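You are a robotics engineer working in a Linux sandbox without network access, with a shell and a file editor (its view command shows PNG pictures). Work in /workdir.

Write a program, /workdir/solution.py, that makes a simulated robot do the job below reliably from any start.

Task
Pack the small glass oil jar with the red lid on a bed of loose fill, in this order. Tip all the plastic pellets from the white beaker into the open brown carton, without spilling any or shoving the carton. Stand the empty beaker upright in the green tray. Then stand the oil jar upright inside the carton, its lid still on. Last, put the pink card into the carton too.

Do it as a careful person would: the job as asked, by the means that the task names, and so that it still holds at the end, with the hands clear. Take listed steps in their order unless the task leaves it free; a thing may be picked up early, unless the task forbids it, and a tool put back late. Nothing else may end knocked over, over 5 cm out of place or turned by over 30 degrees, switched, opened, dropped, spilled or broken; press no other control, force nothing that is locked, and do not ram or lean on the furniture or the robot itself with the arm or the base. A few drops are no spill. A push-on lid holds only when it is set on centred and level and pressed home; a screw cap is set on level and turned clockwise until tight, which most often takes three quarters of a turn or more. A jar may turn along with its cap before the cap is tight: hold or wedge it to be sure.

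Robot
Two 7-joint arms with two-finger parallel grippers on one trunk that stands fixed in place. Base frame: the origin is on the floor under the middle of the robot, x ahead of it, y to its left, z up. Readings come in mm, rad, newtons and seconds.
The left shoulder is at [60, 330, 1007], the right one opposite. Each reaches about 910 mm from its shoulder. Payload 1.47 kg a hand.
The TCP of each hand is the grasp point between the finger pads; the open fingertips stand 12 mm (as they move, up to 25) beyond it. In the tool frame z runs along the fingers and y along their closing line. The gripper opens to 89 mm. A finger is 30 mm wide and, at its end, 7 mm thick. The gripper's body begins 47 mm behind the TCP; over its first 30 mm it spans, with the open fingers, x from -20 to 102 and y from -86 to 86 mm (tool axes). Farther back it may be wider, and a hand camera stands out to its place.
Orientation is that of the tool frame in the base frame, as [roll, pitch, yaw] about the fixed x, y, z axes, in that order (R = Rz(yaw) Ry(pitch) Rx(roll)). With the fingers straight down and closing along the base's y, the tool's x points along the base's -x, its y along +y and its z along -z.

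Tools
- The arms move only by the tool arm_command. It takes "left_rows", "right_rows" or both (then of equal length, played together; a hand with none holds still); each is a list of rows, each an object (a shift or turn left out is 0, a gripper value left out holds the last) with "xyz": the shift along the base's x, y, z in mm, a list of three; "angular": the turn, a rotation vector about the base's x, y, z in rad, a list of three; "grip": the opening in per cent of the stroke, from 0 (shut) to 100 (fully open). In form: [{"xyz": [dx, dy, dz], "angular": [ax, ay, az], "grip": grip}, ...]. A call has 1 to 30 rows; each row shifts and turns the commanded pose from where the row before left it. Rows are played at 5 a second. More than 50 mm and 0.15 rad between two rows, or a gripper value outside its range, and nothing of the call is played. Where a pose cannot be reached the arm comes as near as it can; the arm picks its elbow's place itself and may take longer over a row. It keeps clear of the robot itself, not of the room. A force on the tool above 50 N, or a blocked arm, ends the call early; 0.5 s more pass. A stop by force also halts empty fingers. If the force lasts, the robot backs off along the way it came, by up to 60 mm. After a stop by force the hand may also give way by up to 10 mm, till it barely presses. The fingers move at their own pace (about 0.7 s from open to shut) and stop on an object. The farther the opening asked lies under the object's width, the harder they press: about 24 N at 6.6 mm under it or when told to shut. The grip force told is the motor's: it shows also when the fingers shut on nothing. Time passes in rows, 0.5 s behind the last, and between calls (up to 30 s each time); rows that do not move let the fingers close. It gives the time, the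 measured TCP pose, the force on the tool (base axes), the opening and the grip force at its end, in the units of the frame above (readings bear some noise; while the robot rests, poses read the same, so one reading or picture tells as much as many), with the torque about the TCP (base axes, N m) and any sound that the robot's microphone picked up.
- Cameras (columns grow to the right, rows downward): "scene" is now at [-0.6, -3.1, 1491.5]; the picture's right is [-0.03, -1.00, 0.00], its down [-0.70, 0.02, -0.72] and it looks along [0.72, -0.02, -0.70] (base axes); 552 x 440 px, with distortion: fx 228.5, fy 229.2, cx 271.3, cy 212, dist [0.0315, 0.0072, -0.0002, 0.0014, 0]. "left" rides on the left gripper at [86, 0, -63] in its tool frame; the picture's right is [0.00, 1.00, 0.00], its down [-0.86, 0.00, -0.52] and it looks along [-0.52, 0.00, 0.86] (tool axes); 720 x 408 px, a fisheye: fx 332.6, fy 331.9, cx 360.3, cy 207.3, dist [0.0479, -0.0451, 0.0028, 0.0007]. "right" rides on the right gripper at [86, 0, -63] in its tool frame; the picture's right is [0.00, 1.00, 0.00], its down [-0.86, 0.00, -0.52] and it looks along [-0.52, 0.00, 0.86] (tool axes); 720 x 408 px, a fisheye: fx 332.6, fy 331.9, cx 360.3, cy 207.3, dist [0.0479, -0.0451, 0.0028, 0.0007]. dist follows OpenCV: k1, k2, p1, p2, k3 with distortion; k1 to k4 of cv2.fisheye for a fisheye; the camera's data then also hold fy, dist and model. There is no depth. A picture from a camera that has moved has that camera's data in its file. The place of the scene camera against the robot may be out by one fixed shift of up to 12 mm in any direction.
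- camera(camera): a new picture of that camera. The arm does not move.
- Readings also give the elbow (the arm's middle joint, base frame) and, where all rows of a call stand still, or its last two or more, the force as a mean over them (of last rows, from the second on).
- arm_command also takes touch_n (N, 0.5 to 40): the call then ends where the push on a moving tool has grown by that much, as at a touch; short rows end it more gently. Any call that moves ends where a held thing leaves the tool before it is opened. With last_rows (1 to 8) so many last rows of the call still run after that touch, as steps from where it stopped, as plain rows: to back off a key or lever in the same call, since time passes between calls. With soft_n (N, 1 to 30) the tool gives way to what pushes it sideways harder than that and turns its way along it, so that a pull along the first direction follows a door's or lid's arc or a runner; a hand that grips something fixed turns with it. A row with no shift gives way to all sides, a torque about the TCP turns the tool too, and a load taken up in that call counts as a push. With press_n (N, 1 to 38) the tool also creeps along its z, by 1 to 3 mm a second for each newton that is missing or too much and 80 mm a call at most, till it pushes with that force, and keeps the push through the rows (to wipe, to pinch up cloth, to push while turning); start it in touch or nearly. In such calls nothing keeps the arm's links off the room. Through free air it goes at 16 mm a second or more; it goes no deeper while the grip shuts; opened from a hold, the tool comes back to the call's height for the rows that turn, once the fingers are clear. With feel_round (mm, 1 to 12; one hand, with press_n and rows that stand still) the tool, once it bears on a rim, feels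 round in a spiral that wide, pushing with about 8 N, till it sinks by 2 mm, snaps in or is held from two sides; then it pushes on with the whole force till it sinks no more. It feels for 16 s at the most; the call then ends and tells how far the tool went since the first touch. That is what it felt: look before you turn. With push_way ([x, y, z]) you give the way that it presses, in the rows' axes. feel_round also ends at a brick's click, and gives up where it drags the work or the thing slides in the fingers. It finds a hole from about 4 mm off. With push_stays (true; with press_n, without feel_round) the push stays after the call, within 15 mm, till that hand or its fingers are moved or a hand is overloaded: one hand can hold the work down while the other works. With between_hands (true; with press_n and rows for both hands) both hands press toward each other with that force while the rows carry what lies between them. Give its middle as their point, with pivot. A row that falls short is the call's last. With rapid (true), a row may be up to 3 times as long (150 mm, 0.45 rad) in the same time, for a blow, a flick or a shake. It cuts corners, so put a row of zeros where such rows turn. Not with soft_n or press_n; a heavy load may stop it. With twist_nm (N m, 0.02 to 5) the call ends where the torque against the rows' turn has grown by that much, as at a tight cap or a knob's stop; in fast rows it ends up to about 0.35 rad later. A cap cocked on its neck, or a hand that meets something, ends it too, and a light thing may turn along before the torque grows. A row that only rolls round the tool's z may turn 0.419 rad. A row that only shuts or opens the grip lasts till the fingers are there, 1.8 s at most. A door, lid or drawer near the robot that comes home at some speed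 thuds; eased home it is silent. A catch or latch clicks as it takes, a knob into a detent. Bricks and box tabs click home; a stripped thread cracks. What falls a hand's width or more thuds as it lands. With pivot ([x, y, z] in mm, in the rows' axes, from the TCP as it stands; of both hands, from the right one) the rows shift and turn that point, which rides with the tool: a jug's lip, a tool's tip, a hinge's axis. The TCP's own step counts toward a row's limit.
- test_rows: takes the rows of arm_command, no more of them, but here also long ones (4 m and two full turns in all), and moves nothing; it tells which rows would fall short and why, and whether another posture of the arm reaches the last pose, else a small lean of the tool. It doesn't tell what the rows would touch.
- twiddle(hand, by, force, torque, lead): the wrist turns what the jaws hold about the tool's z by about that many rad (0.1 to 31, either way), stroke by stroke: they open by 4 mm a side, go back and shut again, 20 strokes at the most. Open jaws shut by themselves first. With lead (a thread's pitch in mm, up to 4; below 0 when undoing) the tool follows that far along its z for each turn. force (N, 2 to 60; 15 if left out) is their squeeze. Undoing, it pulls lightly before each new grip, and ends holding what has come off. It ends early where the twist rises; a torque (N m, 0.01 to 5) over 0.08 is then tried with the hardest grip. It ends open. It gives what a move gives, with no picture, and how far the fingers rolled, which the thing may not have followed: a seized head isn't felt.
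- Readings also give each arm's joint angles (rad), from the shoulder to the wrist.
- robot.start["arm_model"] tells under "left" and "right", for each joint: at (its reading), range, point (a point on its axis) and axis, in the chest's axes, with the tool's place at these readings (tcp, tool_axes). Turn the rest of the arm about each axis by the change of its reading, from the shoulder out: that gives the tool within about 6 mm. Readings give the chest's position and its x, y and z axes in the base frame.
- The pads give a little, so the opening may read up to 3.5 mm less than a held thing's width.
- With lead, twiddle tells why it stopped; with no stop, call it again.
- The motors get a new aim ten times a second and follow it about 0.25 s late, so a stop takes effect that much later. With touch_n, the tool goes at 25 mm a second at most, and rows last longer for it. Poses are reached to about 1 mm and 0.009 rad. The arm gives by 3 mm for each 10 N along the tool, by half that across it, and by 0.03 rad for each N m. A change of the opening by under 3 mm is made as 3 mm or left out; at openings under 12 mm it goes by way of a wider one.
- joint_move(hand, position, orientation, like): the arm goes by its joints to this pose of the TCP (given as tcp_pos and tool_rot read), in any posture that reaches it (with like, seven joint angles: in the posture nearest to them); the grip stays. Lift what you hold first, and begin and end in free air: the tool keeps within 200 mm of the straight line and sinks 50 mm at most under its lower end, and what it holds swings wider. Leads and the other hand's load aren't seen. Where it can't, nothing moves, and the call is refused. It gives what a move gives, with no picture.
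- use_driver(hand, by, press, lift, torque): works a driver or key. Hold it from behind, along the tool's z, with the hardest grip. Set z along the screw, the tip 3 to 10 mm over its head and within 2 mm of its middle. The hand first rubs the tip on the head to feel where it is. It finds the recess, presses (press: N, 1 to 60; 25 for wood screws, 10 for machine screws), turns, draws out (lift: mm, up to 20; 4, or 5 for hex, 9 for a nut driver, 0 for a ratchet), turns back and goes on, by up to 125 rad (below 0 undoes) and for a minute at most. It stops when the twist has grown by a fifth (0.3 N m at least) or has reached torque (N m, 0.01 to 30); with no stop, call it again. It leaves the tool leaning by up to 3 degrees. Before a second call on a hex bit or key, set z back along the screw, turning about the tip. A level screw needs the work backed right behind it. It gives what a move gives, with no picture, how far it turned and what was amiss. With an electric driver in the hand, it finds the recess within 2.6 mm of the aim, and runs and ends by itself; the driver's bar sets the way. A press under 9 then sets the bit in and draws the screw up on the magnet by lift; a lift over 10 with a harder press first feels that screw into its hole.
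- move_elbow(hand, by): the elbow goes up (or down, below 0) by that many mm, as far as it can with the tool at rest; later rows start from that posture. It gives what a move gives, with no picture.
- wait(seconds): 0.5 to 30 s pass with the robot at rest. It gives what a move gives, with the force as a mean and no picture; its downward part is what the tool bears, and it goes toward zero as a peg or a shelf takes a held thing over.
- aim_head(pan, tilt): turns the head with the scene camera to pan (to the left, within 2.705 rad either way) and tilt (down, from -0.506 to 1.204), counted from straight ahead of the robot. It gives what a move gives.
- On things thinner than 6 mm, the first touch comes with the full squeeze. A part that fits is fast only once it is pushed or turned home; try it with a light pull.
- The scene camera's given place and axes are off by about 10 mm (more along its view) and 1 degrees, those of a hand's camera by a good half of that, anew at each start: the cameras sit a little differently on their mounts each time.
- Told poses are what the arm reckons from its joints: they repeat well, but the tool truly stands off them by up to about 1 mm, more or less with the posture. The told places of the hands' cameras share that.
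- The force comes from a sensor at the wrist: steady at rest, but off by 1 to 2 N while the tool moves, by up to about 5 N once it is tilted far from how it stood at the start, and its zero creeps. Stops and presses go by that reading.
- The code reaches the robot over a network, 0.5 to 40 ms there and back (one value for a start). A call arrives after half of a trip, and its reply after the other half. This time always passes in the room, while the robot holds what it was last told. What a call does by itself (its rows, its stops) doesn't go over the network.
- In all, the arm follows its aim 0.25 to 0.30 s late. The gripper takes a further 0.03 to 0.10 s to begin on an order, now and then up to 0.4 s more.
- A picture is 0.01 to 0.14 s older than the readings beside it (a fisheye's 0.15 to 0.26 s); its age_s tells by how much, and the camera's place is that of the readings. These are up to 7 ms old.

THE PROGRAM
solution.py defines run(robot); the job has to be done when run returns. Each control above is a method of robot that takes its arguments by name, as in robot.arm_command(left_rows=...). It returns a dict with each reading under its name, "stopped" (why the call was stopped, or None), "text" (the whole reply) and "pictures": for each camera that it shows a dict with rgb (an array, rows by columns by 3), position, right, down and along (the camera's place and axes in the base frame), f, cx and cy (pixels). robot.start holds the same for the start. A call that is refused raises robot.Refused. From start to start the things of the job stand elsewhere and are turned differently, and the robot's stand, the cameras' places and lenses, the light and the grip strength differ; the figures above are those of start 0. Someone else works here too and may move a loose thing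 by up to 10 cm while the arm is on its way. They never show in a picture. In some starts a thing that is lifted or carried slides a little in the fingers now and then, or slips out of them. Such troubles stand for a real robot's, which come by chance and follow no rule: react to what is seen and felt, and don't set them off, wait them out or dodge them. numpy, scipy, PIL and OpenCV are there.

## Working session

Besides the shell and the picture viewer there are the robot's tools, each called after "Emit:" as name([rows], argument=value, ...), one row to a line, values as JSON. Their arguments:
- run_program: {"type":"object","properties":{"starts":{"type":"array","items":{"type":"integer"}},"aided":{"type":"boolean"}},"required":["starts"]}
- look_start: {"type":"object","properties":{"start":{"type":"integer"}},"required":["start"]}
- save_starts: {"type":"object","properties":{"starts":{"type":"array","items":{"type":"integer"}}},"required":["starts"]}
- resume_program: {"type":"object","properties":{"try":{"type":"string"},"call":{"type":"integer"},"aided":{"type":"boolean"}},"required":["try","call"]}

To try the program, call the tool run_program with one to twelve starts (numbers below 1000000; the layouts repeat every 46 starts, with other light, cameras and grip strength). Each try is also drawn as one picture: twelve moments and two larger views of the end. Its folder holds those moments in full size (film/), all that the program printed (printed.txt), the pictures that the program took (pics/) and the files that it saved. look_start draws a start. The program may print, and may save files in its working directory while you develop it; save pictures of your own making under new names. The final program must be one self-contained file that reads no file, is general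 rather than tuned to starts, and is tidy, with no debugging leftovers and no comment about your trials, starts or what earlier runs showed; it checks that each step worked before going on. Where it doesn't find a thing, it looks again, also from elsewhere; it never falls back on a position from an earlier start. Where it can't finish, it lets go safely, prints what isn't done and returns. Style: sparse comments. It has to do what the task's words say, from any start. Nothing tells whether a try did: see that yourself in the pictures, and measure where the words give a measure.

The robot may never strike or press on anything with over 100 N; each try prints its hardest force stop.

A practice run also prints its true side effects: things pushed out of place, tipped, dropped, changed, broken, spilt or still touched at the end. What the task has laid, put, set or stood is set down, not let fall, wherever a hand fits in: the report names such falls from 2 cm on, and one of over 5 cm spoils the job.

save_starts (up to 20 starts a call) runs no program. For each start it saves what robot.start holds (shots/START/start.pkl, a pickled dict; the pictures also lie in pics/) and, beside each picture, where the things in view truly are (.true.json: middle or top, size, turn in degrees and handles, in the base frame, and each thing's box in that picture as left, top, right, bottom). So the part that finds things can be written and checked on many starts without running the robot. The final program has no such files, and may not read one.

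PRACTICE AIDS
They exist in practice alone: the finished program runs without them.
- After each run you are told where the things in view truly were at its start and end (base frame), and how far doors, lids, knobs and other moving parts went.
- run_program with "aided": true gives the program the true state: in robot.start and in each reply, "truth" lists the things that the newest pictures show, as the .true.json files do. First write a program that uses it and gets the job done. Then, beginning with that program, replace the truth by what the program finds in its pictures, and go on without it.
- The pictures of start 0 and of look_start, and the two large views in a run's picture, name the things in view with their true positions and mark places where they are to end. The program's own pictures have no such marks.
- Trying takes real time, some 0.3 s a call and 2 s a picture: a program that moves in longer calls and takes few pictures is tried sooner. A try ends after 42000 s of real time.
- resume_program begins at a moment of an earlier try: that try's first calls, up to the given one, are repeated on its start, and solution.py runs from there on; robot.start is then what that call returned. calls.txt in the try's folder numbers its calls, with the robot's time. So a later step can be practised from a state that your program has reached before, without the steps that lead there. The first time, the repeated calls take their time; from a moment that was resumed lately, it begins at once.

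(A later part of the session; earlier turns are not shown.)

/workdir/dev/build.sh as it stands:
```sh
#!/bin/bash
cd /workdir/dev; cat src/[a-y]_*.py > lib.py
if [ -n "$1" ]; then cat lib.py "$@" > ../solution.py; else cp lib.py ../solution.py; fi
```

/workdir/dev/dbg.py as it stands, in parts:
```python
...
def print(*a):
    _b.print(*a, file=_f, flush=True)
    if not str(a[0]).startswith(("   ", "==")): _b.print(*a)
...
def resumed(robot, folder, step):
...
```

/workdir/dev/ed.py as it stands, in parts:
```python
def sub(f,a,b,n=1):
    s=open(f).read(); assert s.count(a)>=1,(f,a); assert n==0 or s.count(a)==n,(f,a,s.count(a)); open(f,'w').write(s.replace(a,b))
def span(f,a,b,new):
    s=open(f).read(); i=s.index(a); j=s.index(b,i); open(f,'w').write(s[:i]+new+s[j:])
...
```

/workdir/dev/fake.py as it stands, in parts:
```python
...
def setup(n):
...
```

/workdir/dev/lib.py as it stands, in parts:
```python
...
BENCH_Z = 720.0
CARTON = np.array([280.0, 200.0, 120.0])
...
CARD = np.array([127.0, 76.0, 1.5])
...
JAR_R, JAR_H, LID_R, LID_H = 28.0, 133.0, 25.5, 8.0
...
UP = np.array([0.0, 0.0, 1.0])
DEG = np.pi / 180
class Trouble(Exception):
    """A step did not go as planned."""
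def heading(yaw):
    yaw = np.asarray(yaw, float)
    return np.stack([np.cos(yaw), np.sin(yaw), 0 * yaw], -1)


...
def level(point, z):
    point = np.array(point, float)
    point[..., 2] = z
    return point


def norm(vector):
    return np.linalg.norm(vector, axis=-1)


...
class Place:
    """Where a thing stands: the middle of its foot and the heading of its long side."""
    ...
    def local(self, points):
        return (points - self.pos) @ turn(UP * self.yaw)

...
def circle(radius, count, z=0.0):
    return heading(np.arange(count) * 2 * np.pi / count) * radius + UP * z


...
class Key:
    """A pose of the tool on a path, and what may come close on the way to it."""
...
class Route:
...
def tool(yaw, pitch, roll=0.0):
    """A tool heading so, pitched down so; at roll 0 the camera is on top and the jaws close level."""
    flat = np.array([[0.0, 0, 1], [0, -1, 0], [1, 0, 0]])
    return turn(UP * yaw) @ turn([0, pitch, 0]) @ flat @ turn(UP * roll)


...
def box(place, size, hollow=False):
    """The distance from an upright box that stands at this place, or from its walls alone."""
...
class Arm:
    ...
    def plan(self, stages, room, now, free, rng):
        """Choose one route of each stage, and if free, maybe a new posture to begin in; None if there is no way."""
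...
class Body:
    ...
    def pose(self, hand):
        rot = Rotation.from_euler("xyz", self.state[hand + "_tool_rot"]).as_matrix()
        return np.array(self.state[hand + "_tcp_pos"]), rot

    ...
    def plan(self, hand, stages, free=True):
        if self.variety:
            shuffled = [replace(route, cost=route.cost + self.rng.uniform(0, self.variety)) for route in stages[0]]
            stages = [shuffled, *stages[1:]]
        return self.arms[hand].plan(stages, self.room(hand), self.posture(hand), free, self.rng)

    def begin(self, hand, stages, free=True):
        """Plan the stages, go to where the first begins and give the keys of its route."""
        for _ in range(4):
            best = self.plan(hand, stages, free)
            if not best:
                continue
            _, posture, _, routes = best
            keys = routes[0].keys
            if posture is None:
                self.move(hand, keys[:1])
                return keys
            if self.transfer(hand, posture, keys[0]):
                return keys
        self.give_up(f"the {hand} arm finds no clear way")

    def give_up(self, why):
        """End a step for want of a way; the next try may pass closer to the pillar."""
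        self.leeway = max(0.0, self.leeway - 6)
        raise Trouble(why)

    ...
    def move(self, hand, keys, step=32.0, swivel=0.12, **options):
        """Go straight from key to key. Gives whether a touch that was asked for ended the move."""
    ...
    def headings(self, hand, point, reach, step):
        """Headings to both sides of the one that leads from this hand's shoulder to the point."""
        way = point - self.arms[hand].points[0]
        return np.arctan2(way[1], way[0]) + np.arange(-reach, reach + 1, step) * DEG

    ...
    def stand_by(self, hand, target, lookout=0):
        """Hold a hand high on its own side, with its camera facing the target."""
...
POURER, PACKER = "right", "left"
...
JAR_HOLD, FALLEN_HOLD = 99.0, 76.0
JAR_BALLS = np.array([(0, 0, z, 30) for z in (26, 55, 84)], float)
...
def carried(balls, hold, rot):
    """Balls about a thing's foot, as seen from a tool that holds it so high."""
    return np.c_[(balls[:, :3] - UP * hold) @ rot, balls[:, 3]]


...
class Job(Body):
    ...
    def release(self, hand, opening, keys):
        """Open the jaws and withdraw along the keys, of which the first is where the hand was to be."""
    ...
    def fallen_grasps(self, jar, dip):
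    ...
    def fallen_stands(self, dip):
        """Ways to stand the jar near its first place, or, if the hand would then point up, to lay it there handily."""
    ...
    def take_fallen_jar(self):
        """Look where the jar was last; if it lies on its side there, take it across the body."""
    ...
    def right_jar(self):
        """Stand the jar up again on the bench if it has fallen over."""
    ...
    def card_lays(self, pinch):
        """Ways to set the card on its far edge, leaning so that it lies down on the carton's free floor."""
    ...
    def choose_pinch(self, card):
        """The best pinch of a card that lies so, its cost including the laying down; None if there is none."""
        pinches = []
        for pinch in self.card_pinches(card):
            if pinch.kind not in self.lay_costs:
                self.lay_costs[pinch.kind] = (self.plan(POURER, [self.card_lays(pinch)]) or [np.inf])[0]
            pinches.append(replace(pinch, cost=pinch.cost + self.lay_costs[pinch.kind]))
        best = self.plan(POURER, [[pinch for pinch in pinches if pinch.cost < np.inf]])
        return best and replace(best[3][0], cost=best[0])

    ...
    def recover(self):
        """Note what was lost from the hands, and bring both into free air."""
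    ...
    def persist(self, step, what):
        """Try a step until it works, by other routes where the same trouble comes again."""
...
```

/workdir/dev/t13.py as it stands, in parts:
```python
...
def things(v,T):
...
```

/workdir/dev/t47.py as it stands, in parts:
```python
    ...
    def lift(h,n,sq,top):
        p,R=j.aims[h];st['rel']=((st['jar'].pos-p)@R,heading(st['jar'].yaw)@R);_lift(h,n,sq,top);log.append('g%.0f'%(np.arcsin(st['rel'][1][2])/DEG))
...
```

```bash
cd /workdir/dev; cp -r src src_v6; cat ed.py; grep -n "def circle" -A6 src/*.py; sed -n 328,392p src/e_job.py
```

```text
def sub(f,a,b,n=1):
    s=open(f).read(); assert s.count(a)>=1,(f,a); assert n==0 or s.count(a)==n,(f,a,s.count(a)); open(f,'w').write(s.replace(a,b))
def span(f,a,b,new):
    s=open(f).read(); i=s.index(a); j=s.index(b,i); open(f,'w').write(s[:i]+new+s[j:])
H='src/a_head.py';V='src/b_vision.py';P='src/c_plan.py';B='src/d_body.py';J='src/e_job.py'
src/b_vision.py:130:def circle(radius, count, z=0.0):
src/b_vision.py-131-    return heading(np.arange(count) * 2 * np.pi / count) * radius + UP * z
src/b_vision.py-132-
src/b_vision.py-133-
src/b_vision.py-134-SOLIDS = {
src/b_vision.py-135-    "carton": ("brown", np.vstack([slab(*CARTON[:2], 0), slab(*CARTON)])),
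src/b_vision.py-136-    "tray": ("green", np.vstack([slab(*(TRAY[:2] - 8), 0, 6), slab(*TRAY, 6)])),
        if cover.max() < 0.15:
            raise Trouble("no bed of pellets shows in the carton")
        self.bed = level(points.reshape(-1, 3)[cover.argmax()], FLOOR + 9)

    def fallen_grasps(self, jar, dip):
        pos, routes = jar.world([JAR_H - FALLEN_HOLD, 0, 0]), []
        for lean in (0, -12, 12):
            rot = turn(heading(jar.yaw) * lean * DEG) @ tool(jar.yaw, np.pi / 2 - dip, np.pi)
            grasp = pos - 6 * rot[:, 2]
            routes.append(Route([Key(grasp - 160 * rot[:, 2], rot, 76), Key(grasp, rot, 76, skip=("bench", "jar")),
                                 Key(grasp + UP * 190, rot, 56, skip=("bench", "jar"))], abs(lean) / 30))
        return routes

    def fallen_stands(self, dip):
        """Ways to stand the jar near its first place, or, if the hand would then point up, to lay it there handily."""
        load, routes = carried(JAR_BALLS, FALLEN_HOLD, tool(0, dip)), []
        spots = [self.jar_home + offset for offset in np.vstack([np.zeros(3), circle(70, 6)])]
        for foot in (spot for spot in spots if self.bench.local(spot)[0] > 45):
            for yaw in self.headings(PACKER, foot, 90, 30):
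                rot, pos, cost = tool(yaw, dip), foot + UP * FALLEN_HOLD, norm(foot - self.jar_home) / 150
                if dip < 0:
                    rot, pos = tool(yaw, np.pi / 2 - dip, np.pi), foot + UP * JAR_R
                    laid = Place(pos - (JAR_H - FALLEN_HOLD) * heading(yaw), yaw)
                    cost = (self.plan(PACKER, [self.fallen_grasps(laid, 15 * DEG)]) or [np.inf])[0]
                pos, near = pos - 6 * rot[:, 2], pos - 70 * rot[:, 2]
                keys = [Key(pos + UP * 160, rot, 56, load, ("jar",)), Key(pos, rot, 76, load, ("jar", "bench")),
                        Key(near, rot, 76, skip=("jar", "bench")), Key(near + UP * 140, rot, 76, skip=("jar",))]
                routes.append(Route(keys, cost))
        return routes

    def take_fallen_jar(self):
        """Look where the jar was last; if it lies on its side there, take it across the body."""
        self.grip(PACKER, 76)
        spot = level(self.things["jar"].pos, BENCH_Z)
        view, seen = self.look_down(PACKER, spot, 420)
        jar = "jar" not in seen and find_fallen_jar(view, spot)
        jar = jar and find_fallen_jar(self.look_down(PACKER, level(jar.pos, BENCH_Z), 330)[0], jar.pos)
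        if not jar:
            return
        self.things["jar"] = Place(level(jar.pos, BENCH_Z), doubt=np.inf)
        for dip in np.array([15, 0, 25, -20, -35]) * DEG:
            grasps = self.fallen_grasps(jar, dip)
            self.rightings = self.plan(PACKER, [grasps]) and self.fallen_stands(dip)
            if self.rightings and self.plan(PACKER, [self.rightings]):
                keys = self.begin(PACKER, [grasps])
                self.exits[PACKER] = keys[:1]
                self.move(PACKER, [replace(keys[1], pos=keys[1].pos - 55 * keys[1].rot[:, 2])], step=16)
                if self.move(PACKER, keys[1:2], step=4, touch_n=4):
                    raise Trouble("the fingers met something beside the fallen jar")
                return self.lift(PACKER, "fallen jar", 0, keys[2])
        self.give_up("the fallen jar is out of reach")

    def right_jar(self):
        """Stand the jar up again on the bench if it has fallen over."""
        for _ in range(4):
            if not self.held[PACKER] and self.things["jar"].doubt == np.inf:
                self.take_fallen_jar()
            if self.held[PACKER] != "fallen jar":
                return
            keys = self.begin(PACKER, [self.rightings])
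            self.lower(PACKER, keys[1].pos[2], 4)
            self.things["jar"] = Place(level(keys[1].pos, BENCH_Z), doubt=np.inf)
            self.release(PACKER, 76, keys[1:])

    def jar_upright(self):
```

```bash
cd /workdir/dev; python3 - <<'E'
from ed import *
span(J,'    def fallen_stands(self, dip):','    def take_fallen_jar(self):','''    def fallen_puts(self, dip, regrips=()):
        """Ways to stand the jar near its first place, or else to lay it there and take it anew with those dips."""
        load, routes = carried(JAR_BALLS, FALLEN_HOLD, tool(0, dip)), []
        spots = self.jar_home + np.vstack([np.zeros(3), circle(70, 6), circle(140, 12)])
        free = np.minimum(box(self.things["carton"], CARTON)(spots), box(self.things["card"], CARD)(spots)) > 40
        for foot in spots[free & (self.bench.local(spots)[:, 0] > 45)]:
            for yaw in self.headings(PACKER, foot, 180 if regrips else 90, 30):
                rot, pos, sequels = tool(yaw, dip), foot + UP * FALLEN_HOLD, [Route([])]
                if regrips:
                    rot, pos = tool(yaw, np.pi / 2 - dip, np.pi), foot + UP * JAR_R
                    laid = Place(pos - (JAR_H - FALLEN_HOLD) * heading(yaw), yaw)
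                    sequels = [route for other in regrips for route in self.fallen_grasps(laid, other)]
                pos, near = pos - 6 * rot[:, 2], pos - 70 * rot[:, 2]
                keys = [Key(pos + UP * 160, rot, 56, load, ("jar",)), Key(pos, rot, 76, load, ("jar", "bench")),
                        Key(near, rot, 76, skip=("jar", "bench")), Key(near + UP * 100, rot, 76, skip=("jar",))]
                routes += [Route(keys + then.keys, norm(foot - self.jar_home) / 150 + then.cost) for then in sequels]
        return routes

    def choose_righting(self, jar):
        """Grasps for a lying jar and ways on: to stand it if one of these grasps allows it, else to lay it handily."""
        grasps = {dip: self.fallen_grasps(jar, dip) for dip in np.array([15, 0, 30, -20, -35, -48]) * DEG}
        handy = [dip for dip in grasps if dip >= 0 and self.plan(PACKER, [self.fallen_puts(dip)])]
        for dip in sorted(grasps, key=lambda dip: dip not in handy) if handy else ():
            if self.plan(PACKER, [grasps[dip]]):
                puts = self.fallen_puts(dip, () if dip in handy else handy)
                if self.plan(PACKER, [puts]):
                    return grasps[dip], puts
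        self.give_up("the fallen jar is out of reach")

''')
span(J,'        for dip in np.array([15, 0, 25, -20, -35]) * DEG:','    def right_jar(self):','''        grasps, self.rightings = self.choose_righting(jar)
        keys = self.begin(PACKER, [grasps])
        self.exits[PACKER] = keys[:1]
        self.move(PACKER, [replace(keys[1], pos=keys[1].pos - 55 * keys[1].rot[:, 2])], step=16)
        if self.move(PACKER, keys[1:2], step=4, touch_n=4):
            raise Trouble("the fingers met something beside the fallen jar")
        self.lift(PACKER, "fallen jar", 0, keys[2])

''')
sub(J,'''doubt=np.inf)
            self.release(PACKER, 76, keys[1:])

    def jar_upright''','''doubt=np.inf)
            self.release(PACKER, 76, keys[1:4])

    def jar_upright''')
E
cat src/[a-y]_*.py > lib.py
(timeout 570 python3 -W ignore t47.py "[20,22,34,0]" > a.txt 2>&1 & timeout 570 python3 -W ignore t47.py "[30,40,16,28]" > b.txt 2>&1; wait); cat a.txt b.txt | sort -n | cut -c1-150
```

```text
0 0 reach 738 gap 103 OK g-20 lay2 g15 UP65 cpu 12
0 120 reach 585 gap 89 OK g15 UP65 cpu 2
0 300 reach 696 gap 60 OK g0 UP65 cpu 2
0 60 reach 688 gap 109 OK g0 UP65 cpu 3
16 152 reach 542 gap 49 OK g15 UP75 cpu 2
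16 272 reach 663 gap 33 FAIL !the fallen jar is out  !the fallen jar is out  !the fallen jar is out  cpu 3
16 32 reach 720 gap 78 OK g0 UP65 cpu 3
16 332 reach 735 gap 63 OK g-20 lay68 g0 UP65 cpu 12
16 92 reach 629 gap 72 OK g0 UP65 cpu 2
20 100 reach 716 gap 254 OK g-20 lay72 g15 UP64 cpu 13
20 160 reach 629 gap 165 OK g15 UP64 cpu 3
20 220 reach 646 gap 80 OK g15 UP64 cpu 2
20 280 reach 745 gap 196 OK g0 UP134 cpu 2
20 340 reach 820 gap 253 OK g-35 lay72 g0 UP145 cpu 12
20 40 reach 807 gap 267 OK g-35 lay70 g0 UP145 cpu 12
22 134 reach 600 gap 92 OK g-20 lay68 g15 UP140 cpu 7
22 14 reach 765 gap 107 OK g-20 lay68 g15 UP140 cpu 8
22 254 reach 639 gap 14 FAIL !the fallen jar is out  !the fallen jar is out  !the fallen jar is out  cpu 3
22 314 reach 736 gap 84 OK g-20 lay68 g15 UP140 cpu 8
22 74 reach 703 gap 111 OK g-20 lay68 g15 UP140 cpu 8
28 116 reach 604 gap 106 OK g-35 lay3 g0 UP6 cpu 10
28 176 reach 538 gap 20 OK g-20 lay2 g0 UP6 cpu 12
28 296 reach 692 gap 96 OK g15 UP6 cpu 2
28 356 reach 744 gap 127 OK g-20 lay2 g0 UP65 cpu 11
28 56 reach 704 gap 129 OK g-20 lay2 g0 UP6 cpu 12
30 150 reach 609 gap 6 FAIL !the fallen jar is out  !the fallen jar is out  !the fallen jar is out  cpu 3
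30 270 reach 699 gap 0 FAIL !the fallen jar is out  !the fallen jar is out  !the fallen jar is out  cpu 2
30 30 reach 787 gap 89 FAIL !the fallen jar is out  !the fallen jar is out  !the fallen jar is out  cpu 9
30 330 reach 784 gap 74 FAIL !the fallen jar is out  !the fallen jar is out  !the fallen jar is out  cpu 8
30 90 reach 705 gap 77 FAIL !the fallen jar is out  !the fallen jar is out  !the fallen jar is out  cpu 9
34 158 reach 555 gap 117 FAIL !the fallen jar is out  !the fallen jar is out  !the fallen jar is out  cpu 3
34 278 reach 654 gap 32 OK g15 UP135 cpu 2
34 338 reach 735 gap 156 OK g-20 lay71 g15 UP70 cpu 8
34 38 reach 733 gap 176 OK g-20 lay71 g15 UP70 cpu 8
40 140 reach 617 gap 60 OK g15 UP146 cpu 3
40 20 reach 793 gap 74 FAIL g-20 lay68 g-20 lay68 g-20 lay68 g-20 lay68 cpu 24
40 320 reach 785 gap 48 OK g-20 lay71 g0 UP146 cpu 10
40 80 reach 715 gap 80 OK g0 UP146 cpu 3
```

```bash
cd /workdir/dev; python3 - <<'E'
from ed import *
sub(J,'Key(near, rot, 76, skip=("jar", "bench")), Key(near + UP * 100','Key(near, rot, 76, skip=("jar",)), Key(near + UP * 100')
sub(J,'[15, 0, 30, -20, -35, -48]','[15, 3, 30, -20, -35, -48]')
E
cat src/[a-y]_*.py > lib.py
cat > t48.py <<'E'
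from fake import *
import sys
np.set_printoptions(precision=0,suppress=True,linewidth=200)
for s in eval(sys.argv[1]):
    j=setup(s);L='left';c=j.things['carton'];j.things['beaker']=Place(level(j.things['tray'].pos,724));j.jar_home=j.things['jar'].pos
    j.stand_by('right',c.pos);j.stand_by(L,c.pos);del j.things['jar']
    print(s,'home',j.jar_home,j.bench.local(j.jar_home),'carton',j.bench.local(c.pos),round((c.yaw-j.bench.yaw)/DEG),'shoulder',j.bench.local(j.arms[L].points[0]))
    for d in (3,15,30):
        r=j.fallen_puts(d*DEG);o=[j.plan(L,[r]) for _ in range(3)]
        print('  ',d,len(r),[p and (round(p[0],1),j.bench.local(p[3][0].keys[1].pos)[:2].round().tolist()) for p in o])
E
python3 -W ignore t48.py "[30,40,22,20,0,16]"
```

```text
30 home [754. 352. 720.] [172. 547.   0.] carton [111. 325.   0.] 78 shoulder [-303.   41.  287.]
   3 77 [None, None, None]
   15 77 [None, None, None]
   30 77 [(np.float64(1.1), [208.0, 677.0]), (np.float64(1.1), [208.0, 677.0]), (np.float64(1.1), [208.0, 677.0])]
40 home [756. 270. 720.] [182. 490.   0.] carton [122. 282.   0.] 197 shoulder [-353.   41.  287.]
   3 105 [(np.float64(3.5), [41.0, 453.0]), (np.float64(4.2), [41.0, 453.0]), None]
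   15 105 [(np.float64(2.4), [176.0, 489.0]), (np.float64(2.5), [176.0, 489.0]), (np.float64(3.3), [41.0, 453.0])]
   30 105 [(np.float64(1.0), [217.0, 621.0]), (np.float64(1.0), [217.0, 621.0]), (np.float64(1.0), [217.0, 621.0])]
22 home [723. 357. 720.] [147. 529.   0.] carton [101. 256.   0.] 104 shoulder [-303.   41.  287.]
   3 105 [None, None, None]
   15 105 [(np.float64(1.4), [283.0, 559.0]), (np.float64(1.4), [283.0, 559.0]), (np.float64(1.4), [283.0, 559.0])]
   30 105 [(np.float64(0.6), [198.0, 573.0]), (np.float64(0.6), [198.0, 573.0]), (np.float64(0.6), [198.0, 573.0])]
20 home [783. 354. 720.] [191. 569.   0.] carton [ 76. 167.   0.] 87 shoulder [-303.   41.  287.]
   3 133 [(np.float64(1.1), [155.0, 698.0]), (np.float64(1.1), [155.0, 698.0]), (np.float64(1.1), [155.0, 698.0])]
   15 133 [(np.float64(0.6), [175.0, 631.0]), (np.float64(0.6), [175.0, 631.0]), (np.float64(0.6), [175.0, 631.0])]
   30 133 [(np.float64(0.1), [193.0, 564.0]), (np.float64(0.1), [193.0, 564.0]), (np.float64(0.1), [193.0, 564.0])]
0 home [694. 299. 720.] [167. 467.   0.] carton [155. 216.   0.] -93 shoulder [-303.   41.  287.]
   3 91 [(np.float64(1.5), [211.0, 515.0]), (np.float64(1.3), [211.0, 515.0]), (np.float64(3.3), [161.0, 466.0])]
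   15 91 [(np.float64(1.8), [211.0, 515.0]), (np.float64(1.1), [211.0, 515.0]), (np.float64(1.1), [211.0, 515.0])]
   30 91 [(np.float64(1.0), [133.0, 598.0]), (np.float64(1.0), [133.0, 598.0]), (np.float64(1.0), [133.0, 598.0])]
16 home [692. 244. 720.] [155. 427.   0.] carton [160. 175.   0.] 127 shoulder [-353.   41.  287.]
   3 98 [(np.float64(1.2), [149.0, 426.0]), (np.float64(1.0), [149.0, 426.0]), (np.float64(1.1), [81.0, 444.0])]
   15 98 [(np.float64(1.0), [149.0, 426.0]), (np.float64(1.0), [199.0, 476.0]), (np.float64(1.0), [199.0, 476.0])]
   30 98 [(np.float64(0.9), [199.0, 476.0]), (np.float64(0.9), [199.0, 476.0]), (np.float64(0.9), [199.0, 476.0])]
```

```bash
cd /workdir/dev; python3 - <<'E'
from ed import *
span(J,'    def choose_righting(self, jar):','    def take_fallen_jar(self):','''    def choose_righting(self, jar):
        """Grasps for a lying jar and the ways on: to stand it if a grasp allows that, else to lay it more handily."""
        dips = np.array([30, 15, 3, -20, -35, -48]) * DEG
        grasps = {dip: self.cost(PACKER, self.fallen_grasps(jar, dip)) for dip in dips}
        stands = {dip: self.cost(PACKER, self.fallen_puts(dip, {})) for dip in dips[dips > 0]}
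        cost, dip = min((grasps[dip] + stands[dip], dip) for dip in stands)
        if cost < np.inf:
            return self.fallen_grasps(jar, dip), self.fallen_puts(dip, {})
        for dip in (dip for dip in dips[1:] if grasps[dip] < np.inf):
            lays = self.fallen_puts(dip, {other: min(stands[other], 7 - other) for other in stands if other > dip})
            if self.plan(PACKER, [lays]):
                return self.fallen_grasps(jar, dip), lays
        self.give_up("the fallen jar is out of reach")

''')
sub(J,'def fallen_puts(self, dip, regrips=()):','def fallen_puts(self, dip, regrips):')
sub(J,'''"""Ways to stand the jar near its first place, or else to lay it there and take it anew with those dips."""''','''"""Ways to stand the jar near its first place; with regrips (costs by dip), to lay it there and take it anew."""''')
sub(J,'''sequels = [route for other in regrips for route in self.fallen_grasps(laid, other)]''','''sequels = [replace(route, cost=route.cost + regrips[other])
                               for other in regrips for route in self.fallen_grasps(laid, other)]''')
sub(J,'(self.plan(POURER, [self.card_lays(pinch)]) or [np.inf])[0]','self.cost(POURER, self.card_lays(pinch))')
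sub(B,'''    def begin(self, hand, stages, free=True):''','''    def cost(self, hand, routes):
        return (self.plan(hand, [routes]) or [np.inf])[0]

    def begin(self, hand, stages, free=True):''')
E
cat src/[a-y]_*.py > lib.py; awk 'length>120' lib.py
(timeout 570 python3 -W ignore t47.py "[20,22,34,0]" > a.txt 2>&1 & timeout 570 python3 -W ignore t47.py "[30,40,16,28]" > b.txt 2>&1; wait); cat a.txt b.txt | sort -n | cut -c1-150
```

```text
0 0 reach 738 gap 103 OK g-20 lay2 g15 UP65 cpu 12
0 120 reach 585 gap 89 OK g15 UP65 cpu 3
0 300 reach 696 gap 60 OK g-20 lay2 g15 UP65 cpu 13
0 60 reach 688 gap 109 OK g3 UP65 cpu 3
16 152 reach 542 gap 49 OK g15 UP75 cpu 3
16 272 reach 663 gap 33 FAIL !the fallen jar is out  !the fallen jar is out  !the fallen jar is out  cpu 4
16 32 reach 720 gap 78 OK g-20 lay2 g3 UP6 cpu 12
16 332 reach 735 gap 63 OK g-20 lay2 g3 UP6 cpu 12
16 92 reach 629 gap 72 OK g-20 lay2 g3 UP6 cpu 12
20 100 reach 716 gap 254 OK g-20 lay139 g30 UP5 cpu 14
20 160 reach 629 gap 165 OK g15 UP64 cpu 4
20 220 reach 646 gap 80 OK g15 UP64 cpu 2
20 280 reach 745 gap 196 OK g3 UP145 cpu 2
20 340 reach 820 gap 253 OK g-35 lay143 g15 UP6 cpu 14
20 40 reach 807 gap 267 OK g-35 lay143 g15 UP64 cpu 13
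22 134 reach 600 gap 92 OK g-20 lay2 g3 lay0 g30 UP68 cpu 16
22 14 reach 765 gap 107 OK g-20 lay68 g15 UP140 cpu 12
22 254 reach 639 gap 14 FAIL !the fallen jar is out  !the fallen jar is out  !the fallen jar is out  cpu 3
22 314 reach 736 gap 84 OK g-20 lay68 g15 UP140 cpu 11
22 74 reach 703 gap 111 OK g-20 lay68 g15 UP140 cpu 12
28 116 reach 604 gap 106 OK g-35 lay73 g3 UP6 cpu 11
28 176 reach 538 gap 20 OK g-20 lay72 g3 UP6 cpu 13
28 296 reach 692 gap 96 OK g15 UP6 cpu 3
28 356 reach 744 gap 127 OK g-20 lay68 g30 UP65 cpu 11
28 56 reach 704 gap 129 OK g-20 lay72 g15 UP6 cpu 13
30 150 reach 609 gap 6 FAIL !the fallen jar is out  !the fallen jar is out  !the fallen jar is out  cpu 3
30 270 reach 699 gap 0 FAIL !the fallen jar is out  !the fallen jar is out  !the fallen jar is out  cpu 3
30 30 reach 787 gap 89 OK g-20 lay2 g3 lay70 g15 lay68 g30 UP135 cpu 13
30 330 reach 784 gap 74 OK g-20 lay71 g3 lay0 g15 lay68 g30 UP135 cpu 11
30 90 reach 705 gap 77 OK g-20 lay2 g3 lay70 g15 lay68 g30 UP135 cpu 13
34 158 reach 555 gap 117 FAIL !the fallen jar is out  !the fallen jar is out  !the fallen jar is out  cpu 4
34 278 reach 654 gap 32 OK g15 UP135 cpu 3
34 338 reach 735 gap 156 OK g-20 lay71 g30 UP5 cpu 13
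34 38 reach 733 gap 176 OK g-20 lay71 g30 UP5 cpu 12
40 140 reach 617 gap 60 OK g30 UP135 cpu 3
40 20 reach 793 gap 74 OK g-20 lay138 g30 UP135 cpu 12
40 320 reach 785 gap 48 OK g-20 lay142 g3 UP146 cpu 10
40 80 reach 715 gap 80 OK g-20 lay138 g30 UP135 cpu 12
```

```bash
cd /workdir/dev; ./build.sh dbg.py; cat sum.sh
```

```text
#!/bin/bash
# summary of a try
for d in /workdir/runs/$1_start*; do echo "--- $(basename $d)"; grep -E "${2:-MOVED|INHAND|rise|bed|pink|^[a-z]|   card|text|JM|pinch|side|stop}" $d/dbg.txt | grep -v "TOUCH" | cut -c1-${3:-150}; done
```

Emit:
resume_program(try="059_start178", call=1, aided=true)

```text
start 178: the program crashed; ended at 1 s after 0 calls; force stops 0; side effects: none; picture: runs/060_start178/film.png
truly, at the start (base frame, mm): pellet beaker middle [651.0, -191.0, 785.0], turned -99.0 degrees; packing carton middle [566.0, 165.0, 780.0], turned 152.0 degrees; tray middle [844.0, -372.0, 737.0], turned -14.0 degrees; oil jar middle [756.0, 270.0, 782.0], turned -101.0 degrees; lot card middle [445.0, 3.0, 721.0], turned 146.0 degrees
truly, at the end (base frame, mm): pellet beaker middle [651.0, -191.0, 785.0], turned -99.0 degrees; packing carton middle [566.0, 165.0, 780.0], turned 152.0 degrees; tray middle [844.0, -372.0, 737.0], turned -14.0 degrees; oil jar middle [756.0, 270.0, 782.0], turned -101.0 degrees; lot card middle [445.0, 3.0, 721.0], turned 146.0 degrees
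Traceback (most recent call last):
  File "solution.py", line 1556, in run
    job = Job(robot)
  File "solution.py", line 906, in __init__
    super().__init__(robot)
    ~~~~~~~~~~~~~~~~^^^^^^^
  File "solution.py", line 620, in __init__
    self.white = {hand: View(robot.start["pictures"][hand]).white for hand in OTHER}
                             ~~~~~~~~~~~~~~~~~~~~~~~^^^^^^
KeyError: 'left'
```

Emit:
run_program(starts=[178], aided=true)

```text
start 178: the program ran to its end; ended at 340 s after 195 calls; force stops 0; side effects: none; picture: runs/061_start178/film.png
truly, at the start (base frame, mm): pellet beaker middle [651.0, -191.0, 785.0], turned -99.0 degrees; packing carton middle [566.0, 165.0, 780.0], turned 152.0 degrees; tray middle [844.0, -372.0, 737.0], turned -14.0 degrees; oil jar middle [756.0, 270.0, 782.0], turned -101.0 degrees; lot card middle [445.0, 3.0, 721.0], turned 146.0 degrees
truly, at the end (base frame, mm): pellet beaker middle [846.0, -388.0, 789.0], turned -141.0 degrees; packing carton middle [566.0, 165.0, 780.0], turned 152.0 degrees; tray middle [844.0, -372.0, 737.0], turned -14.0 degrees; oil jar middle [628.0, 137.0, 798.0], turned -143.0 degrees; lot card middle [512.0, 214.0, 726.0], turned -123.0 degrees; lid middle [628.0, 137.0, 865.0], turned -143.0 degrees
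While putting the card into the carton: the jaws missed the card.
Done.
```

```bash
cd /workdir/dev; sed -n '/step pack_jar/,/step pack_card/p' ../runs/061_start178/dbg.txt | cut -c1-200
```

```text
   step pack_jar at call 67
   plan [3] (0.42, [-0.7, -0.7, 0.4, 2.0, 0.5, 1.8, 1.7]) (0.0s)
   plan [14] (0.04, 'direct') (0.1s)
   look 74 t=131 from [ 568.  167. 1109.] carton [ 1.4 -0.5] tray [ 2.2 -5.9] jar [2.7 0.5]
   grip 75 left 88.7 0.1 [0.1, -0.3, 0.4] [545.4, 146.4, 1006.9]
   look 77 t=133 from [ 568.  167. 1109.] carton [ 1.3 -0.5] tray [ 2.1 -5.6] jar [2.6 0.4]
   plan [13, 13] None (0.1s)
   plan [13, 13] None (0.1s)
   plan [13, 13] (0.18, 'direct') (0.9s)
   plan [13, 13] (0.55, 'direct') (0.5s)
   plan [13, 13] (0.18, 'direct') (0.9s)
   look 80 t=139 from [ 771.  282. 1058.] jar [ 1.  -0.6]
   look 83 t=142 from [787. 295. 966.] jar [ 0.9 -0.4]
   grip 85 left 55.6 25.6 [-0.3, -0.2, 0.3] [757.4, 270.5, 819.0]
   INHAND 86 jar [-14.3  -0.2  33.8] tilt 0 tooltilt -70 0 w 55.6
   lid_sag 0
   plan [13] (0.09, 'direct') (0.1s)
   look 92 t=154 from [ 319. -377. 1207.] carton [ 1.3 -0.5] tray [-1.9  1.2] beaker [-1.  -0.7] card [ 1.5 -1.2]
   lid_sag 0
   stop 96 arm_command stopped in row 25 (left hand): TOUCH [([-0.4, -0.3, 1.7], [0.04, -0.03, 0.03], [629.8, 135.7, 835.3])]
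   rise jar 3.3
   release jar [([629.0, 136.0, 832.0], 70), ([605.0, 137.0, 898.0], 70), ([592.0, 138.0, 965.0], 70)]
   grip 97 left 76.0 0.1 [-0.1, -0.4, 0.0] [629.3, 136.0, 834.7]
   look 101 t=169 from [ 653.  136. 1055.] carton [ 1.6 -0.4] jar [ 1.4 -0.1] card [ 1.  -3.3]
   step pack_card at call 101
```

```bash
cd /workdir/dev; cat > x20.py <<'E'
def run(robot):
    job = resumed(robot, "061_start178", "pack_jar")
    job.leeway = 12.0
    job.things["jar"] = Place(level(job.pose(PACKER)[0], BENCH_Z), doubt=np.inf)
    job.exits[PACKER] = [Key(level(job.pose(PACKER)[0], 970), job.pose(PACKER)[1])]
    job.recover()
    for s in (job.pack_jar, job.pack_card, job.inspect):
        job.persist(s, s.__name__)
    print("Done.")
E
./build.sh dbg.py x20.py
```

```text
(no output)
```

Emit:
resume_program(try="059_start178", call=107, aided=true)

```text
start 178: the program crashed; ended at 458 s after 177 calls; force stops 0; side effects: oil jar tipped; picture: runs/062_start178/film.png
truly, at the start (base frame, mm): pellet beaker middle [651.0, -191.0, 785.0], turned -99.0 degrees; packing carton middle [566.0, 165.0, 780.0], turned 152.0 degrees; tray middle [844.0, -372.0, 737.0], turned -14.0 degrees; oil jar middle [756.0, 270.0, 782.0], turned -101.0 degrees; lot card middle [445.0, 3.0, 721.0], turned 146.0 degrees
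truly, at the end (base frame, mm): pellet beaker middle [844.0, -387.0, 789.0], turned -139.0 degrees; packing carton middle [566.0, 165.0, 780.0], turned 152.0 degrees; tray middle [844.0, -373.0, 737.0], turned -14.0 degrees; oil jar middle [554.0, 144.0, 757.0], turned -109.0 degrees; lot card middle [445.0, 3.0, 721.0], turned 146.0 degrees; lid middle [495.0, 172.0, 750.0], turned -109.0 degrees
While pack_jar: the jar leans.
While pack_jar: the left arm finds no clear way.
While pack_jar: the left arm finds no clear way.
While pack_jar: the left arm finds no clear way.
While pack_jar: the left arm finds no clear way.
While pack_jar: the left arm finds no clear way.
While pack_jar: the left arm finds no clear way.
Traceback (most recent call last):
  File "solution.py", line 1669, in run
    job.persist(s, s.__name__)
    ~~~~~~~~~~~^^^^^^^^^^^^^^^
  File "solution.py", line 1624, in _ps
    return _persist(self, step, what)
  File "solution.py", line 1538, in persist
    return step()
  File "solution.py", line 1283, in pack_jar
    self.take(PACKER, "jar", self.jar_stages, 0)
    ~~~~~~~~~^^^^^^^^^^^^^^^^^^^^^^^^^^^^^^^^^^^
  File "solution.py", line 999, in take
    self.look_down(hand, self.things[name].pos, 420)
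    ~~~~~~~~~~~~~~^^^^^^^^^^^^^^^^^^^^^^^^^^^^^^^^^^
  File "solution.py", line 833, in look_down
    self.begin(hand, [routes])
    ~~~~~~~~~~^^^^^^^^^^^^^^^^
  File "solution.py", line 697, in begin
    self.give_up(f"the {hand} arm finds no clear way")
    ~~~~~~~~~~~~^^^^^^^^^^^^^^^^^^^^^^^^^^^^^^^^^^^^^^
  File "solution.py", line 702, in give_up
    raise Trouble(why)
<run_path>.Trouble: the left arm finds no clear way
```

```bash
cd /workdir/dev; sed -n '/step pack_jar/,/step pack_card/p' ../runs/062_start178/dbg.txt | cut -c1-200
```

```text
   step pack_jar at call 69
   grip 70 left 76.3 0.0 [-0.5, -0.6, 0.2] [762.1, 263.1, 970.2]
   plan [14] (0.02, 'direct') (0.2s)
   look 73 t=177 from [ 764.  264. 1139.] tray [-0.4 -2.1]
   find_fallen_jar Place(pos=array([884.9, 367.1, 748. ]), yaw=np.float64(3.839724354387525), doubt=0.0)
   plan [14] (0.03, 'direct') (0.1s)
   look 76 t=181 from [ 886.  369. 1049.]
   find_fallen_jar Place(pos=array([881. , 362.1, 748. ]), yaw=np.float64(3.839724354387525), doubt=0.0)
   plan [3] None (0.0s)
   plan [3] None (0.0s)
   plan [3] None (0.0s)
   plan [3] (0.64, [0.3, 0.7, -0.3, 1.5, 0.2, 0.6, 0.7]) (0.1s)
   plan [3] (0.06, 'direct') (0.2s)
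   plan [3] (3.25, [-0.3, 0.6, 0.5, 1.8, -1.7, 0.7, 2.2]) (0.1s)
   plan [91] (1.01, 'direct') (0.3s)
   plan [91] (2.14, [0.2, 0.5, -0.3, 1.9, 2.1, 0.8, -2.3]) (0.3s)
   plan [91] None (0.2s)
   plan [1521] (8.51, [0.6, 0.6, -0.7, 1.7, 0.6, 0.7, -0.3]) (2.6s)
   plan [3] (0.64, [0.3, 0.7, -0.3, 1.5, 0.2, 0.6, 0.7]) (0.1s)
   grip 80 left 54.4 24.5 [-0.1, -0.8, 0.8] [834.7, 325.6, 753.5]
   MOVED 81 arm_command jar [ 0.  1. 10.] to [829. 320. 758.] tilt 89 yaw -50.0
   MOVED 82 arm_command jar [  0.  -1. 179.] to [829. 319. 937.] tilt 89 yaw -50.0
   plan [1521] (8.56, 'direct') (2.8s)
   MOVED 83 arm_command jar [-118.   12.  -29.] to [711. 331. 908.] tilt 89 yaw -90.0
   MOVED 84 arm_command jar [   0.    1. -119.] to [711. 332. 789.] tilt 89 yaw -90.0
   MOVED 85 arm_command jar [  0.   0. -41.] to [711. 332. 748.] tilt 89 yaw -89.0
   stop 85 arm_command stopped in row 27 (left hand): TOUCH [([0.0, -0.3, -1.7], [0.03, -0.04, 0.02], [719.2, 332.0, 753.9])]
   rise fallen jar 0.3
   release fallen jar [([719.0, 332.0, 754.0], 70), ([697.0, 332.0, 814.0], 70), ([697.0, 332.0, 914.0], 70)]
   grip 86 left 76.0 0.2 [-0.2, 0.0, 0.3] [719.2, 332.0, 753.9]
   grip 89 left 76.0 0.1 [-0.2, -0.1, 0.4] [696.7, 331.6, 913.6]
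   plan [14] (0.07, 'direct') (0.2s)
   look 92 t=221 from [ 721.  333. 1139.]
   find_fallen_jar Place(pos=array([781.2, 334. , 748. ]), yaw=np.float64(3.1764992386296798), doubt=0.0)
   plan [14] (0.01, 'direct') (0.1s)
   look 95 t=224 from [ 782.  335. 1050.]
   find_fallen_jar Place(pos=array([778.6, 333.9, 748. ]), yaw=np.float64(3.1764992386296798), doubt=0.0)
   plan [3] None (0.0s)
   plan [3] None (0.0s)
   plan [3] (0.35, [0.4, 1.1, -1.1, 0.9, 0.9, 1.6, -0.3]) (0.1s)
   plan [3] (0.31, [0.8, 0.4, -0.8, 1.9, 0.5, 0.6, -0.3]) (0.1s)
   plan [3] (1.13, [1.3, 0.7, -1.3, 2.2, 1.5, 0.4, -1.0]) (0.1s)
   plan [3] (1.68, [-2.2, -0.3, 2.2, 2.3, 2.3, 0.4, -2.0]) (0.1s)
   plan [91] (1.02, 'direct') (0.3s)
   plan [91] None (0.2s)
   plan [91] None (0.2s)
   plan [1014] (2.49, [0.7, 1.1, -1.3, 1.2, 1.0, 1.5, 2.7]) (1.6s)
   plan [3] (0.35, [0.4, 1.1, -1.1, 0.9, 0.9, 1.6, -0.3]) (0.1s)
   grip 101 left 54.4 24.8 [-0.2, -0.4, 0.1] [722.3, 332.6, 754.4]
   MOVED 102 arm_command jar [ 0.  0. 11.] to [711. 332. 759.] tilt 89 yaw -89.0
   MOVED 103 arm_command jar [  0.   0. 179.] to [711. 332. 938.] tilt 89 yaw -89.0
   plan [1014] (2.59, [0.7, 1.1, -1.4, 1.2, 1.1, 1.5, 2.7]) (1.7s)
   MOVED 104 joint_move jar [  -9. -187.   61.] to [702. 145. 999.] tilt 88 yaw -62.0
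   MOVED 105 joint_move jar [ -21. -173.    1.] to [ 681.  -28. 1000.] tilt 95 yaw -4.0
   MOVED 106 joint_move jar [ 52. 359. -92.] to [733. 331. 908.] tilt 89 yaw 89.0
   MOVED 107 arm_command jar [  -1.    0. -118.] to [732. 331. 790.] tilt 89 yaw 89.0
   MOVED 108 arm_command jar [  0.   1. -42.] to [732. 332. 748.] tilt 89 yaw 89.0
   stop 108 arm_command stopped in row 27 (left hand): TOUCH [([0.1, -0.6, -1.8], [0.1, 0.05, 0.0], [721.2, 332.4, 754.3])]
   rise fallen jar 0.3
   release fallen jar [([721.0, 332.0, 754.0], 87), ([718.0, 332.0, 818.0], 87), ([718.0, 332.0, 918.0], 87)]
   grip 109 left 76.0 0.0 [-0.2, -0.5, 0.1] [721.2, 332.4, 754.3]
   grip 112 left 76.0 0.1 [-0.1, -0.4, 0.1] [717.4, 331.8, 917.8]
   plan [14] (0.27, [1.0, 0.7, -1.1, 1.5, -0.0, 1.0, 1.2]) (0.2s)
   look 117 t=275 from [ 721.  333. 1140.]
   find_fallen_jar Place(pos=array([664.9, 330.5, 748. ]), yaw=np.float64(6.2482787221397), doubt=0.0)
   plan [14] (0.02, 'direct') (0.2s)
   look 120 t=278 from [ 666.  332. 1050.]
   find_fallen_jar Place(pos=array([667.2, 330.5, 748. ]), yaw=np.float64(6.2482787221397), doubt=0.0)
   plan [3] (0.41, 'direct') (0.1s)
   plan [3] (0.23, 'direct') (0.1s)
   plan [3] (0.54, [0.7, 1.0, -1.2, 1.2, 1.0, 1.4, 2.7]) (0.1s)
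   plan [3] None (0.0s)
   plan [3] None (0.0s)
   plan [3] None (0.0s)
   plan [91] (1.18, 'direct') (0.3s)
   plan [91] None (0.3s)
   plan [91] None (0.2s)
   plan [3] (0.41, 'direct') (0.1s)
   grip 124 left 54.7 24.3 [-2.2, -0.6, 4.9] [721.7, 328.9, 754.8]
   MOVED 125 arm_command jar [ 0. -1. 10.] to [732. 328. 758.] tilt 89 yaw 87.0
   MOVED 126 arm_command jar [  0.   0. 178.] to [732. 328. 936.] tilt 90 yaw 87.0
   plan [91] (1.27, 'direct') (0.4s)
   MOVED 127 arm_command jar [95. 65. 13.] to [827. 393. 949.] tilt 1 yaw -67.0
   MOVED 128 arm_command jar [  -1.    0. -125.] to [826. 393. 824.] tilt 2 yaw -64.0
   MOVED 129 arm_command jar [  0.  -1. -35.] to [826. 392. 789.] tilt 2 yaw -64.0
   stop 129 arm_command stopped in row 24 (left hand): TOUCH [([-0.3, 0.2, 1.0], [-0.05, -0.02, 0.01], [824.0, 387.0, 805.0])]
   rise fallen jar 6.0
   release fallen jar [([824.0, 388.0, 799.0], 30), ([800.0, 337.0, 831.0], 30), ([800.0, 337.0, 931.0], 30)]
   grip 130 left 76.9 0.0 [-0.4, -0.3, 0.6] [824.0, 387.0, 805.0]
   MOVED 131 arm_command jar [-6. -8. -1.] to [818. 383. 787.] tilt 13 yaw -63.0
   grip 133 left 76.3 0.1 [-0.3, -0.6, 0.3] [799.4, 337.3, 936.8]
   plan [14] (0.04, 'direct') (0.2s)
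   look 136 t=319 from [ 824.  389. 1139.] jar [ -8.1 -11.1] tilt13
   plan [3] (0.0, 'direct') (0.1s)
   plan [14] (0.05, 'direct') (0.2s)
   look 140 t=325 from [ 565.  165. 1108.] carton [ 1.4 -0.7] card [ 1.6 -1. ]
   grip 141 left 88.4 0.0 [-0.1, 0.0, 0.0] [553.2, 127.3, 1010.1]
   look 143 t=327 from [ 565.  165. 1108.] carton [ 1.3 -0.6] card [ 1.6 -1. ]
   look 145 t=328 from [ 320. -378. 1207.] carton [ 1.3 -0.6] tray [-1.7  2.4] beaker [ 1.  -1.7] jar [ -8.1 -11.1] tilt13 card [ 1.6 -1. ]
   plan [13, 13] None (0.1s)
   plan [13, 13] None (0.1s)
   plan [13, 13] (0.45, [0.6, 0.9, -1.0, 1.2, 0.6, 1.1, 0.3]) (0.6s)
   plan [13, 13] (2.14, [0.5, 0.8, -0.7, 1.2, 0.4, 1.0, -2.7]) (0.3s)
   plan [13, 13] (0.45, [0.6, 0.9, -1.0, 1.2, 0.6, 1.1, 0.3]) (0.5s)
   look 149 t=336 from [ 823.  381. 1058.] jar [ -8.4 -10.6] tilt13
   look 152 t=340 from [842. 394. 967.] jar [ -9.  -11.4] tilt13
   MOVED 154 arm_command jar [ 0. -4.  0.] to [818. 379. 787.] tilt 11 yaw -69.0
   grip 154 left 54.0 24.8 [-0.6, 0.8, 2.5] [808.5, 372.0, 820.0]
   INHAND 155 jar [ 0.  -0.2 35.4] tilt 10 tooltilt -70 0 w 54.0
   lid_sag 0
   plan [13] (0.1, 'direct') (0.1s)
   look 161 t=353 from [ 320. -377. 1207.] carton [ 1.3 -0.6] tray [-1.6  2.5] beaker [ 1.  -1.7] card [ 1.6 -1. ]
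   lid_sag 0
   stop 165 arm_command stopped in row 30 (left hand): TOUCH [([-0.7, 0.0, 1.3], [0.01, -0.01, 0.02], [633.8, 131.8, 828.6])]
   rise jar -3.4
   release jar [([633.0, 131.0, 832.0], 70), ([611.0, 139.0, 898.0], 70), ([598.0, 144.0, 965.0], 70)]
   INHAND 166 jar [-29.5  -5.4  26.3] tilt 25 tooltilt -70 0 w 76.0
   grip 166 left 76.0 0.0 [-0.2, -0.2, 0.5] [634.0, 131.8, 827.8]
   MOVED 167 arm_command jar [-11.   5.  -1.] to [607. 148. 792.] tilt 35 yaw -119.0
   MOVED 168 arm_command jar [-52.  -4. -35.] to [555. 144. 757.] tilt 96 yaw -109.0
   look 171 t=370 from [ 656.  125. 1052.] carton [ 1.8 -0.3]
   look 173 t=371 from [ 320. -377. 1207.] carton [ 1.8 -0.3] tray [-1.7  2.4] beaker [ 1.  -1.7] card [ 1.6 -1. ]
   plan [3] (0.38, [1.3, 0.6, -1.6, 1.2, 0.5, 2.0, 2.6]) (0.1s)
   look 178 t=378 from [ 430.  218. 1228.]
   plan [3] (0.27, [2.2, 0.7, -2.6, 2.0, 0.4, 1.7, 2.1]) (0.1s)
   plan [3] (0.04, 'direct') (0.0s)
   look 184 t=386 from [ 431. -218. 1226.]
   plan [3] (0.04, 'direct') (0.1s)
   plan [3] (0.1, 'direct') (0.1s)
   look 188 t=392 from [ 469.  398. 1129.]
   plan [3] (0.22, [2.2, 0.6, -2.6, 2.0, 0.4, 1.7, 2.1]) (0.1s)
   plan [3] (0.02, 'direct') (0.0s)
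   look 192 t=396 from [ 470. -397. 1127.]
   plan [3] (0.02, 'direct') (0.1s)
   plan [3] (0.44, [2.1, -0.5, -1.0, 1.4, -0.4, 2.0, -2.2]) (0.0s)
   look 200 t=408 from [ 301.  148. 1289.]
   plan [3] (0.46, [0.3, -0.5, -0.2, 2.0, -0.0, 1.6, 2.6]) (0.0s)
   plan [3] (0.25, 'direct') (0.0s)
   look 208 t=421 from [ 301. -149. 1287.]
   plan [3] (0.12, 'direct') (0.1s)
   plan [3] (0.0, 'direct') (0.0s)
   look 212 t=425 from [ 320.  378. 1209.] jar [ 729.8 -174.2] tilt96
   plan [3] (0.0, 'direct') (0.0s)
While pack_jar: the jar leans.
   plan [3] (0.0, 'direct') (0.0s)
   grip 216 left 88.7 0.0 [0.2, -0.1, 0.4] [391.4, 323.5, 1154.8]
   look 218 t=431 from [ 320.  378. 1209.] carton [ 1.8 -0.3] tray [-1.7  2.4] beaker [ 1.  -1.7] jar [ 729.6 -174.3] tilt96 card [ 1.6 -1. ]
   plan [14] None (0.1s)
   plan [14] None (0.1s)
   plan [14] None (0.1s)
   plan [14] None (0.1s)
While pack_jar: the left arm finds no clear way.
   plan [3] (0.0, 'direct') (0.0s)
   grip 221 left 88.7 0.1 [0.1, 0.1, 0.3] [391.4, 323.5, 1154.8]
   look 223 t=436 from [ 320.  378. 1209.] carton [ 1.8 -0.3] tray [-1.7  2.4] jar [ 729.5 -174.1] tilt96 card [ 1.6 -1. ]
   plan [14] None (0.1s)
   plan [14] None (0.1s)
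   plan [14] None (0.1s)
   plan [14] None (0.1s)
While pack_jar: the left arm finds no clear way.
   plan [3] (0.18, 'direct') (0.0s)
   grip 226 left 88.7 0.0 [0.1, -0.4, 0.2] [391.4, 323.5, 1154.8]
   look 228 t=441 from [ 320.  378. 1209.] carton [ 1.8 -0.3] tray [-1.7  2.4] beaker [ 1.  -1.7] jar [ 728.6 -173. ] tilt96 card [ 1.6 -1. ]
   plan [14] None (0.1s)
   plan [14] None (0.1s)
   plan [14] None (0.1s)
   plan [14] None (0.1s)
While pack_jar: the left arm finds no clear way.
   plan [3] (0.8, 'direct') (0.0s)
   grip 231 left 88.7 0.0 [0.0, -0.2, 0.4] [391.4, 323.5, 1154.8]
   look 233 t=446 from [ 320.  378. 1209.] carton [ 1.8 -0.3] tray [-1.7  2.4] jar [ 729.9 -174.2] tilt96 card [ 1.6 -1. ]
   plan [14] None (0.1s)
   plan [14] None (0.1s)
   plan [14] None (0.1s)
   plan [14] None (0.1s)
While pack_jar: the left arm finds no clear way.
   plan [3] (0.7, 'direct') (0.0s)
   grip 236 left 88.7 0.1 [0.1, 0.0, 0.3] [391.4, 323.5, 1154.8]
   look 238 t=451 from [ 320.  378. 1209.] carton [ 1.8 -0.3] tray [-1.7  2.4] jar [ 729.6 -174.2] tilt96 card [ 1.6 -1. ]
   plan [14] None (0.1s)
   plan [14] None (0.1s)
   plan [14] None (0.1s)
   plan [14] None (0.1s)
While pack_jar: the left arm finds no clear way.
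   plan [3] (1.19, 'direct') (0.0s)
   grip 241 left 88.7 0.1 [0.4, -0.2, 0.4] [391.4, 323.5, 1154.8]
   look 243 t=456 from [ 320.  378. 1209.] carton [ 1.8 -0.3] tray [-1.7  2.4] beaker [ 1.  -1.7] jar [ 728.6 -174.6] tilt96 card [ 1.6 -1. ]
   plan [14] None (0.1s)
   plan [14] None (0.1s)
   plan [14] None (0.1s)
   plan [14] None (0.1s)
While pack_jar: the left arm finds no clear way.
```

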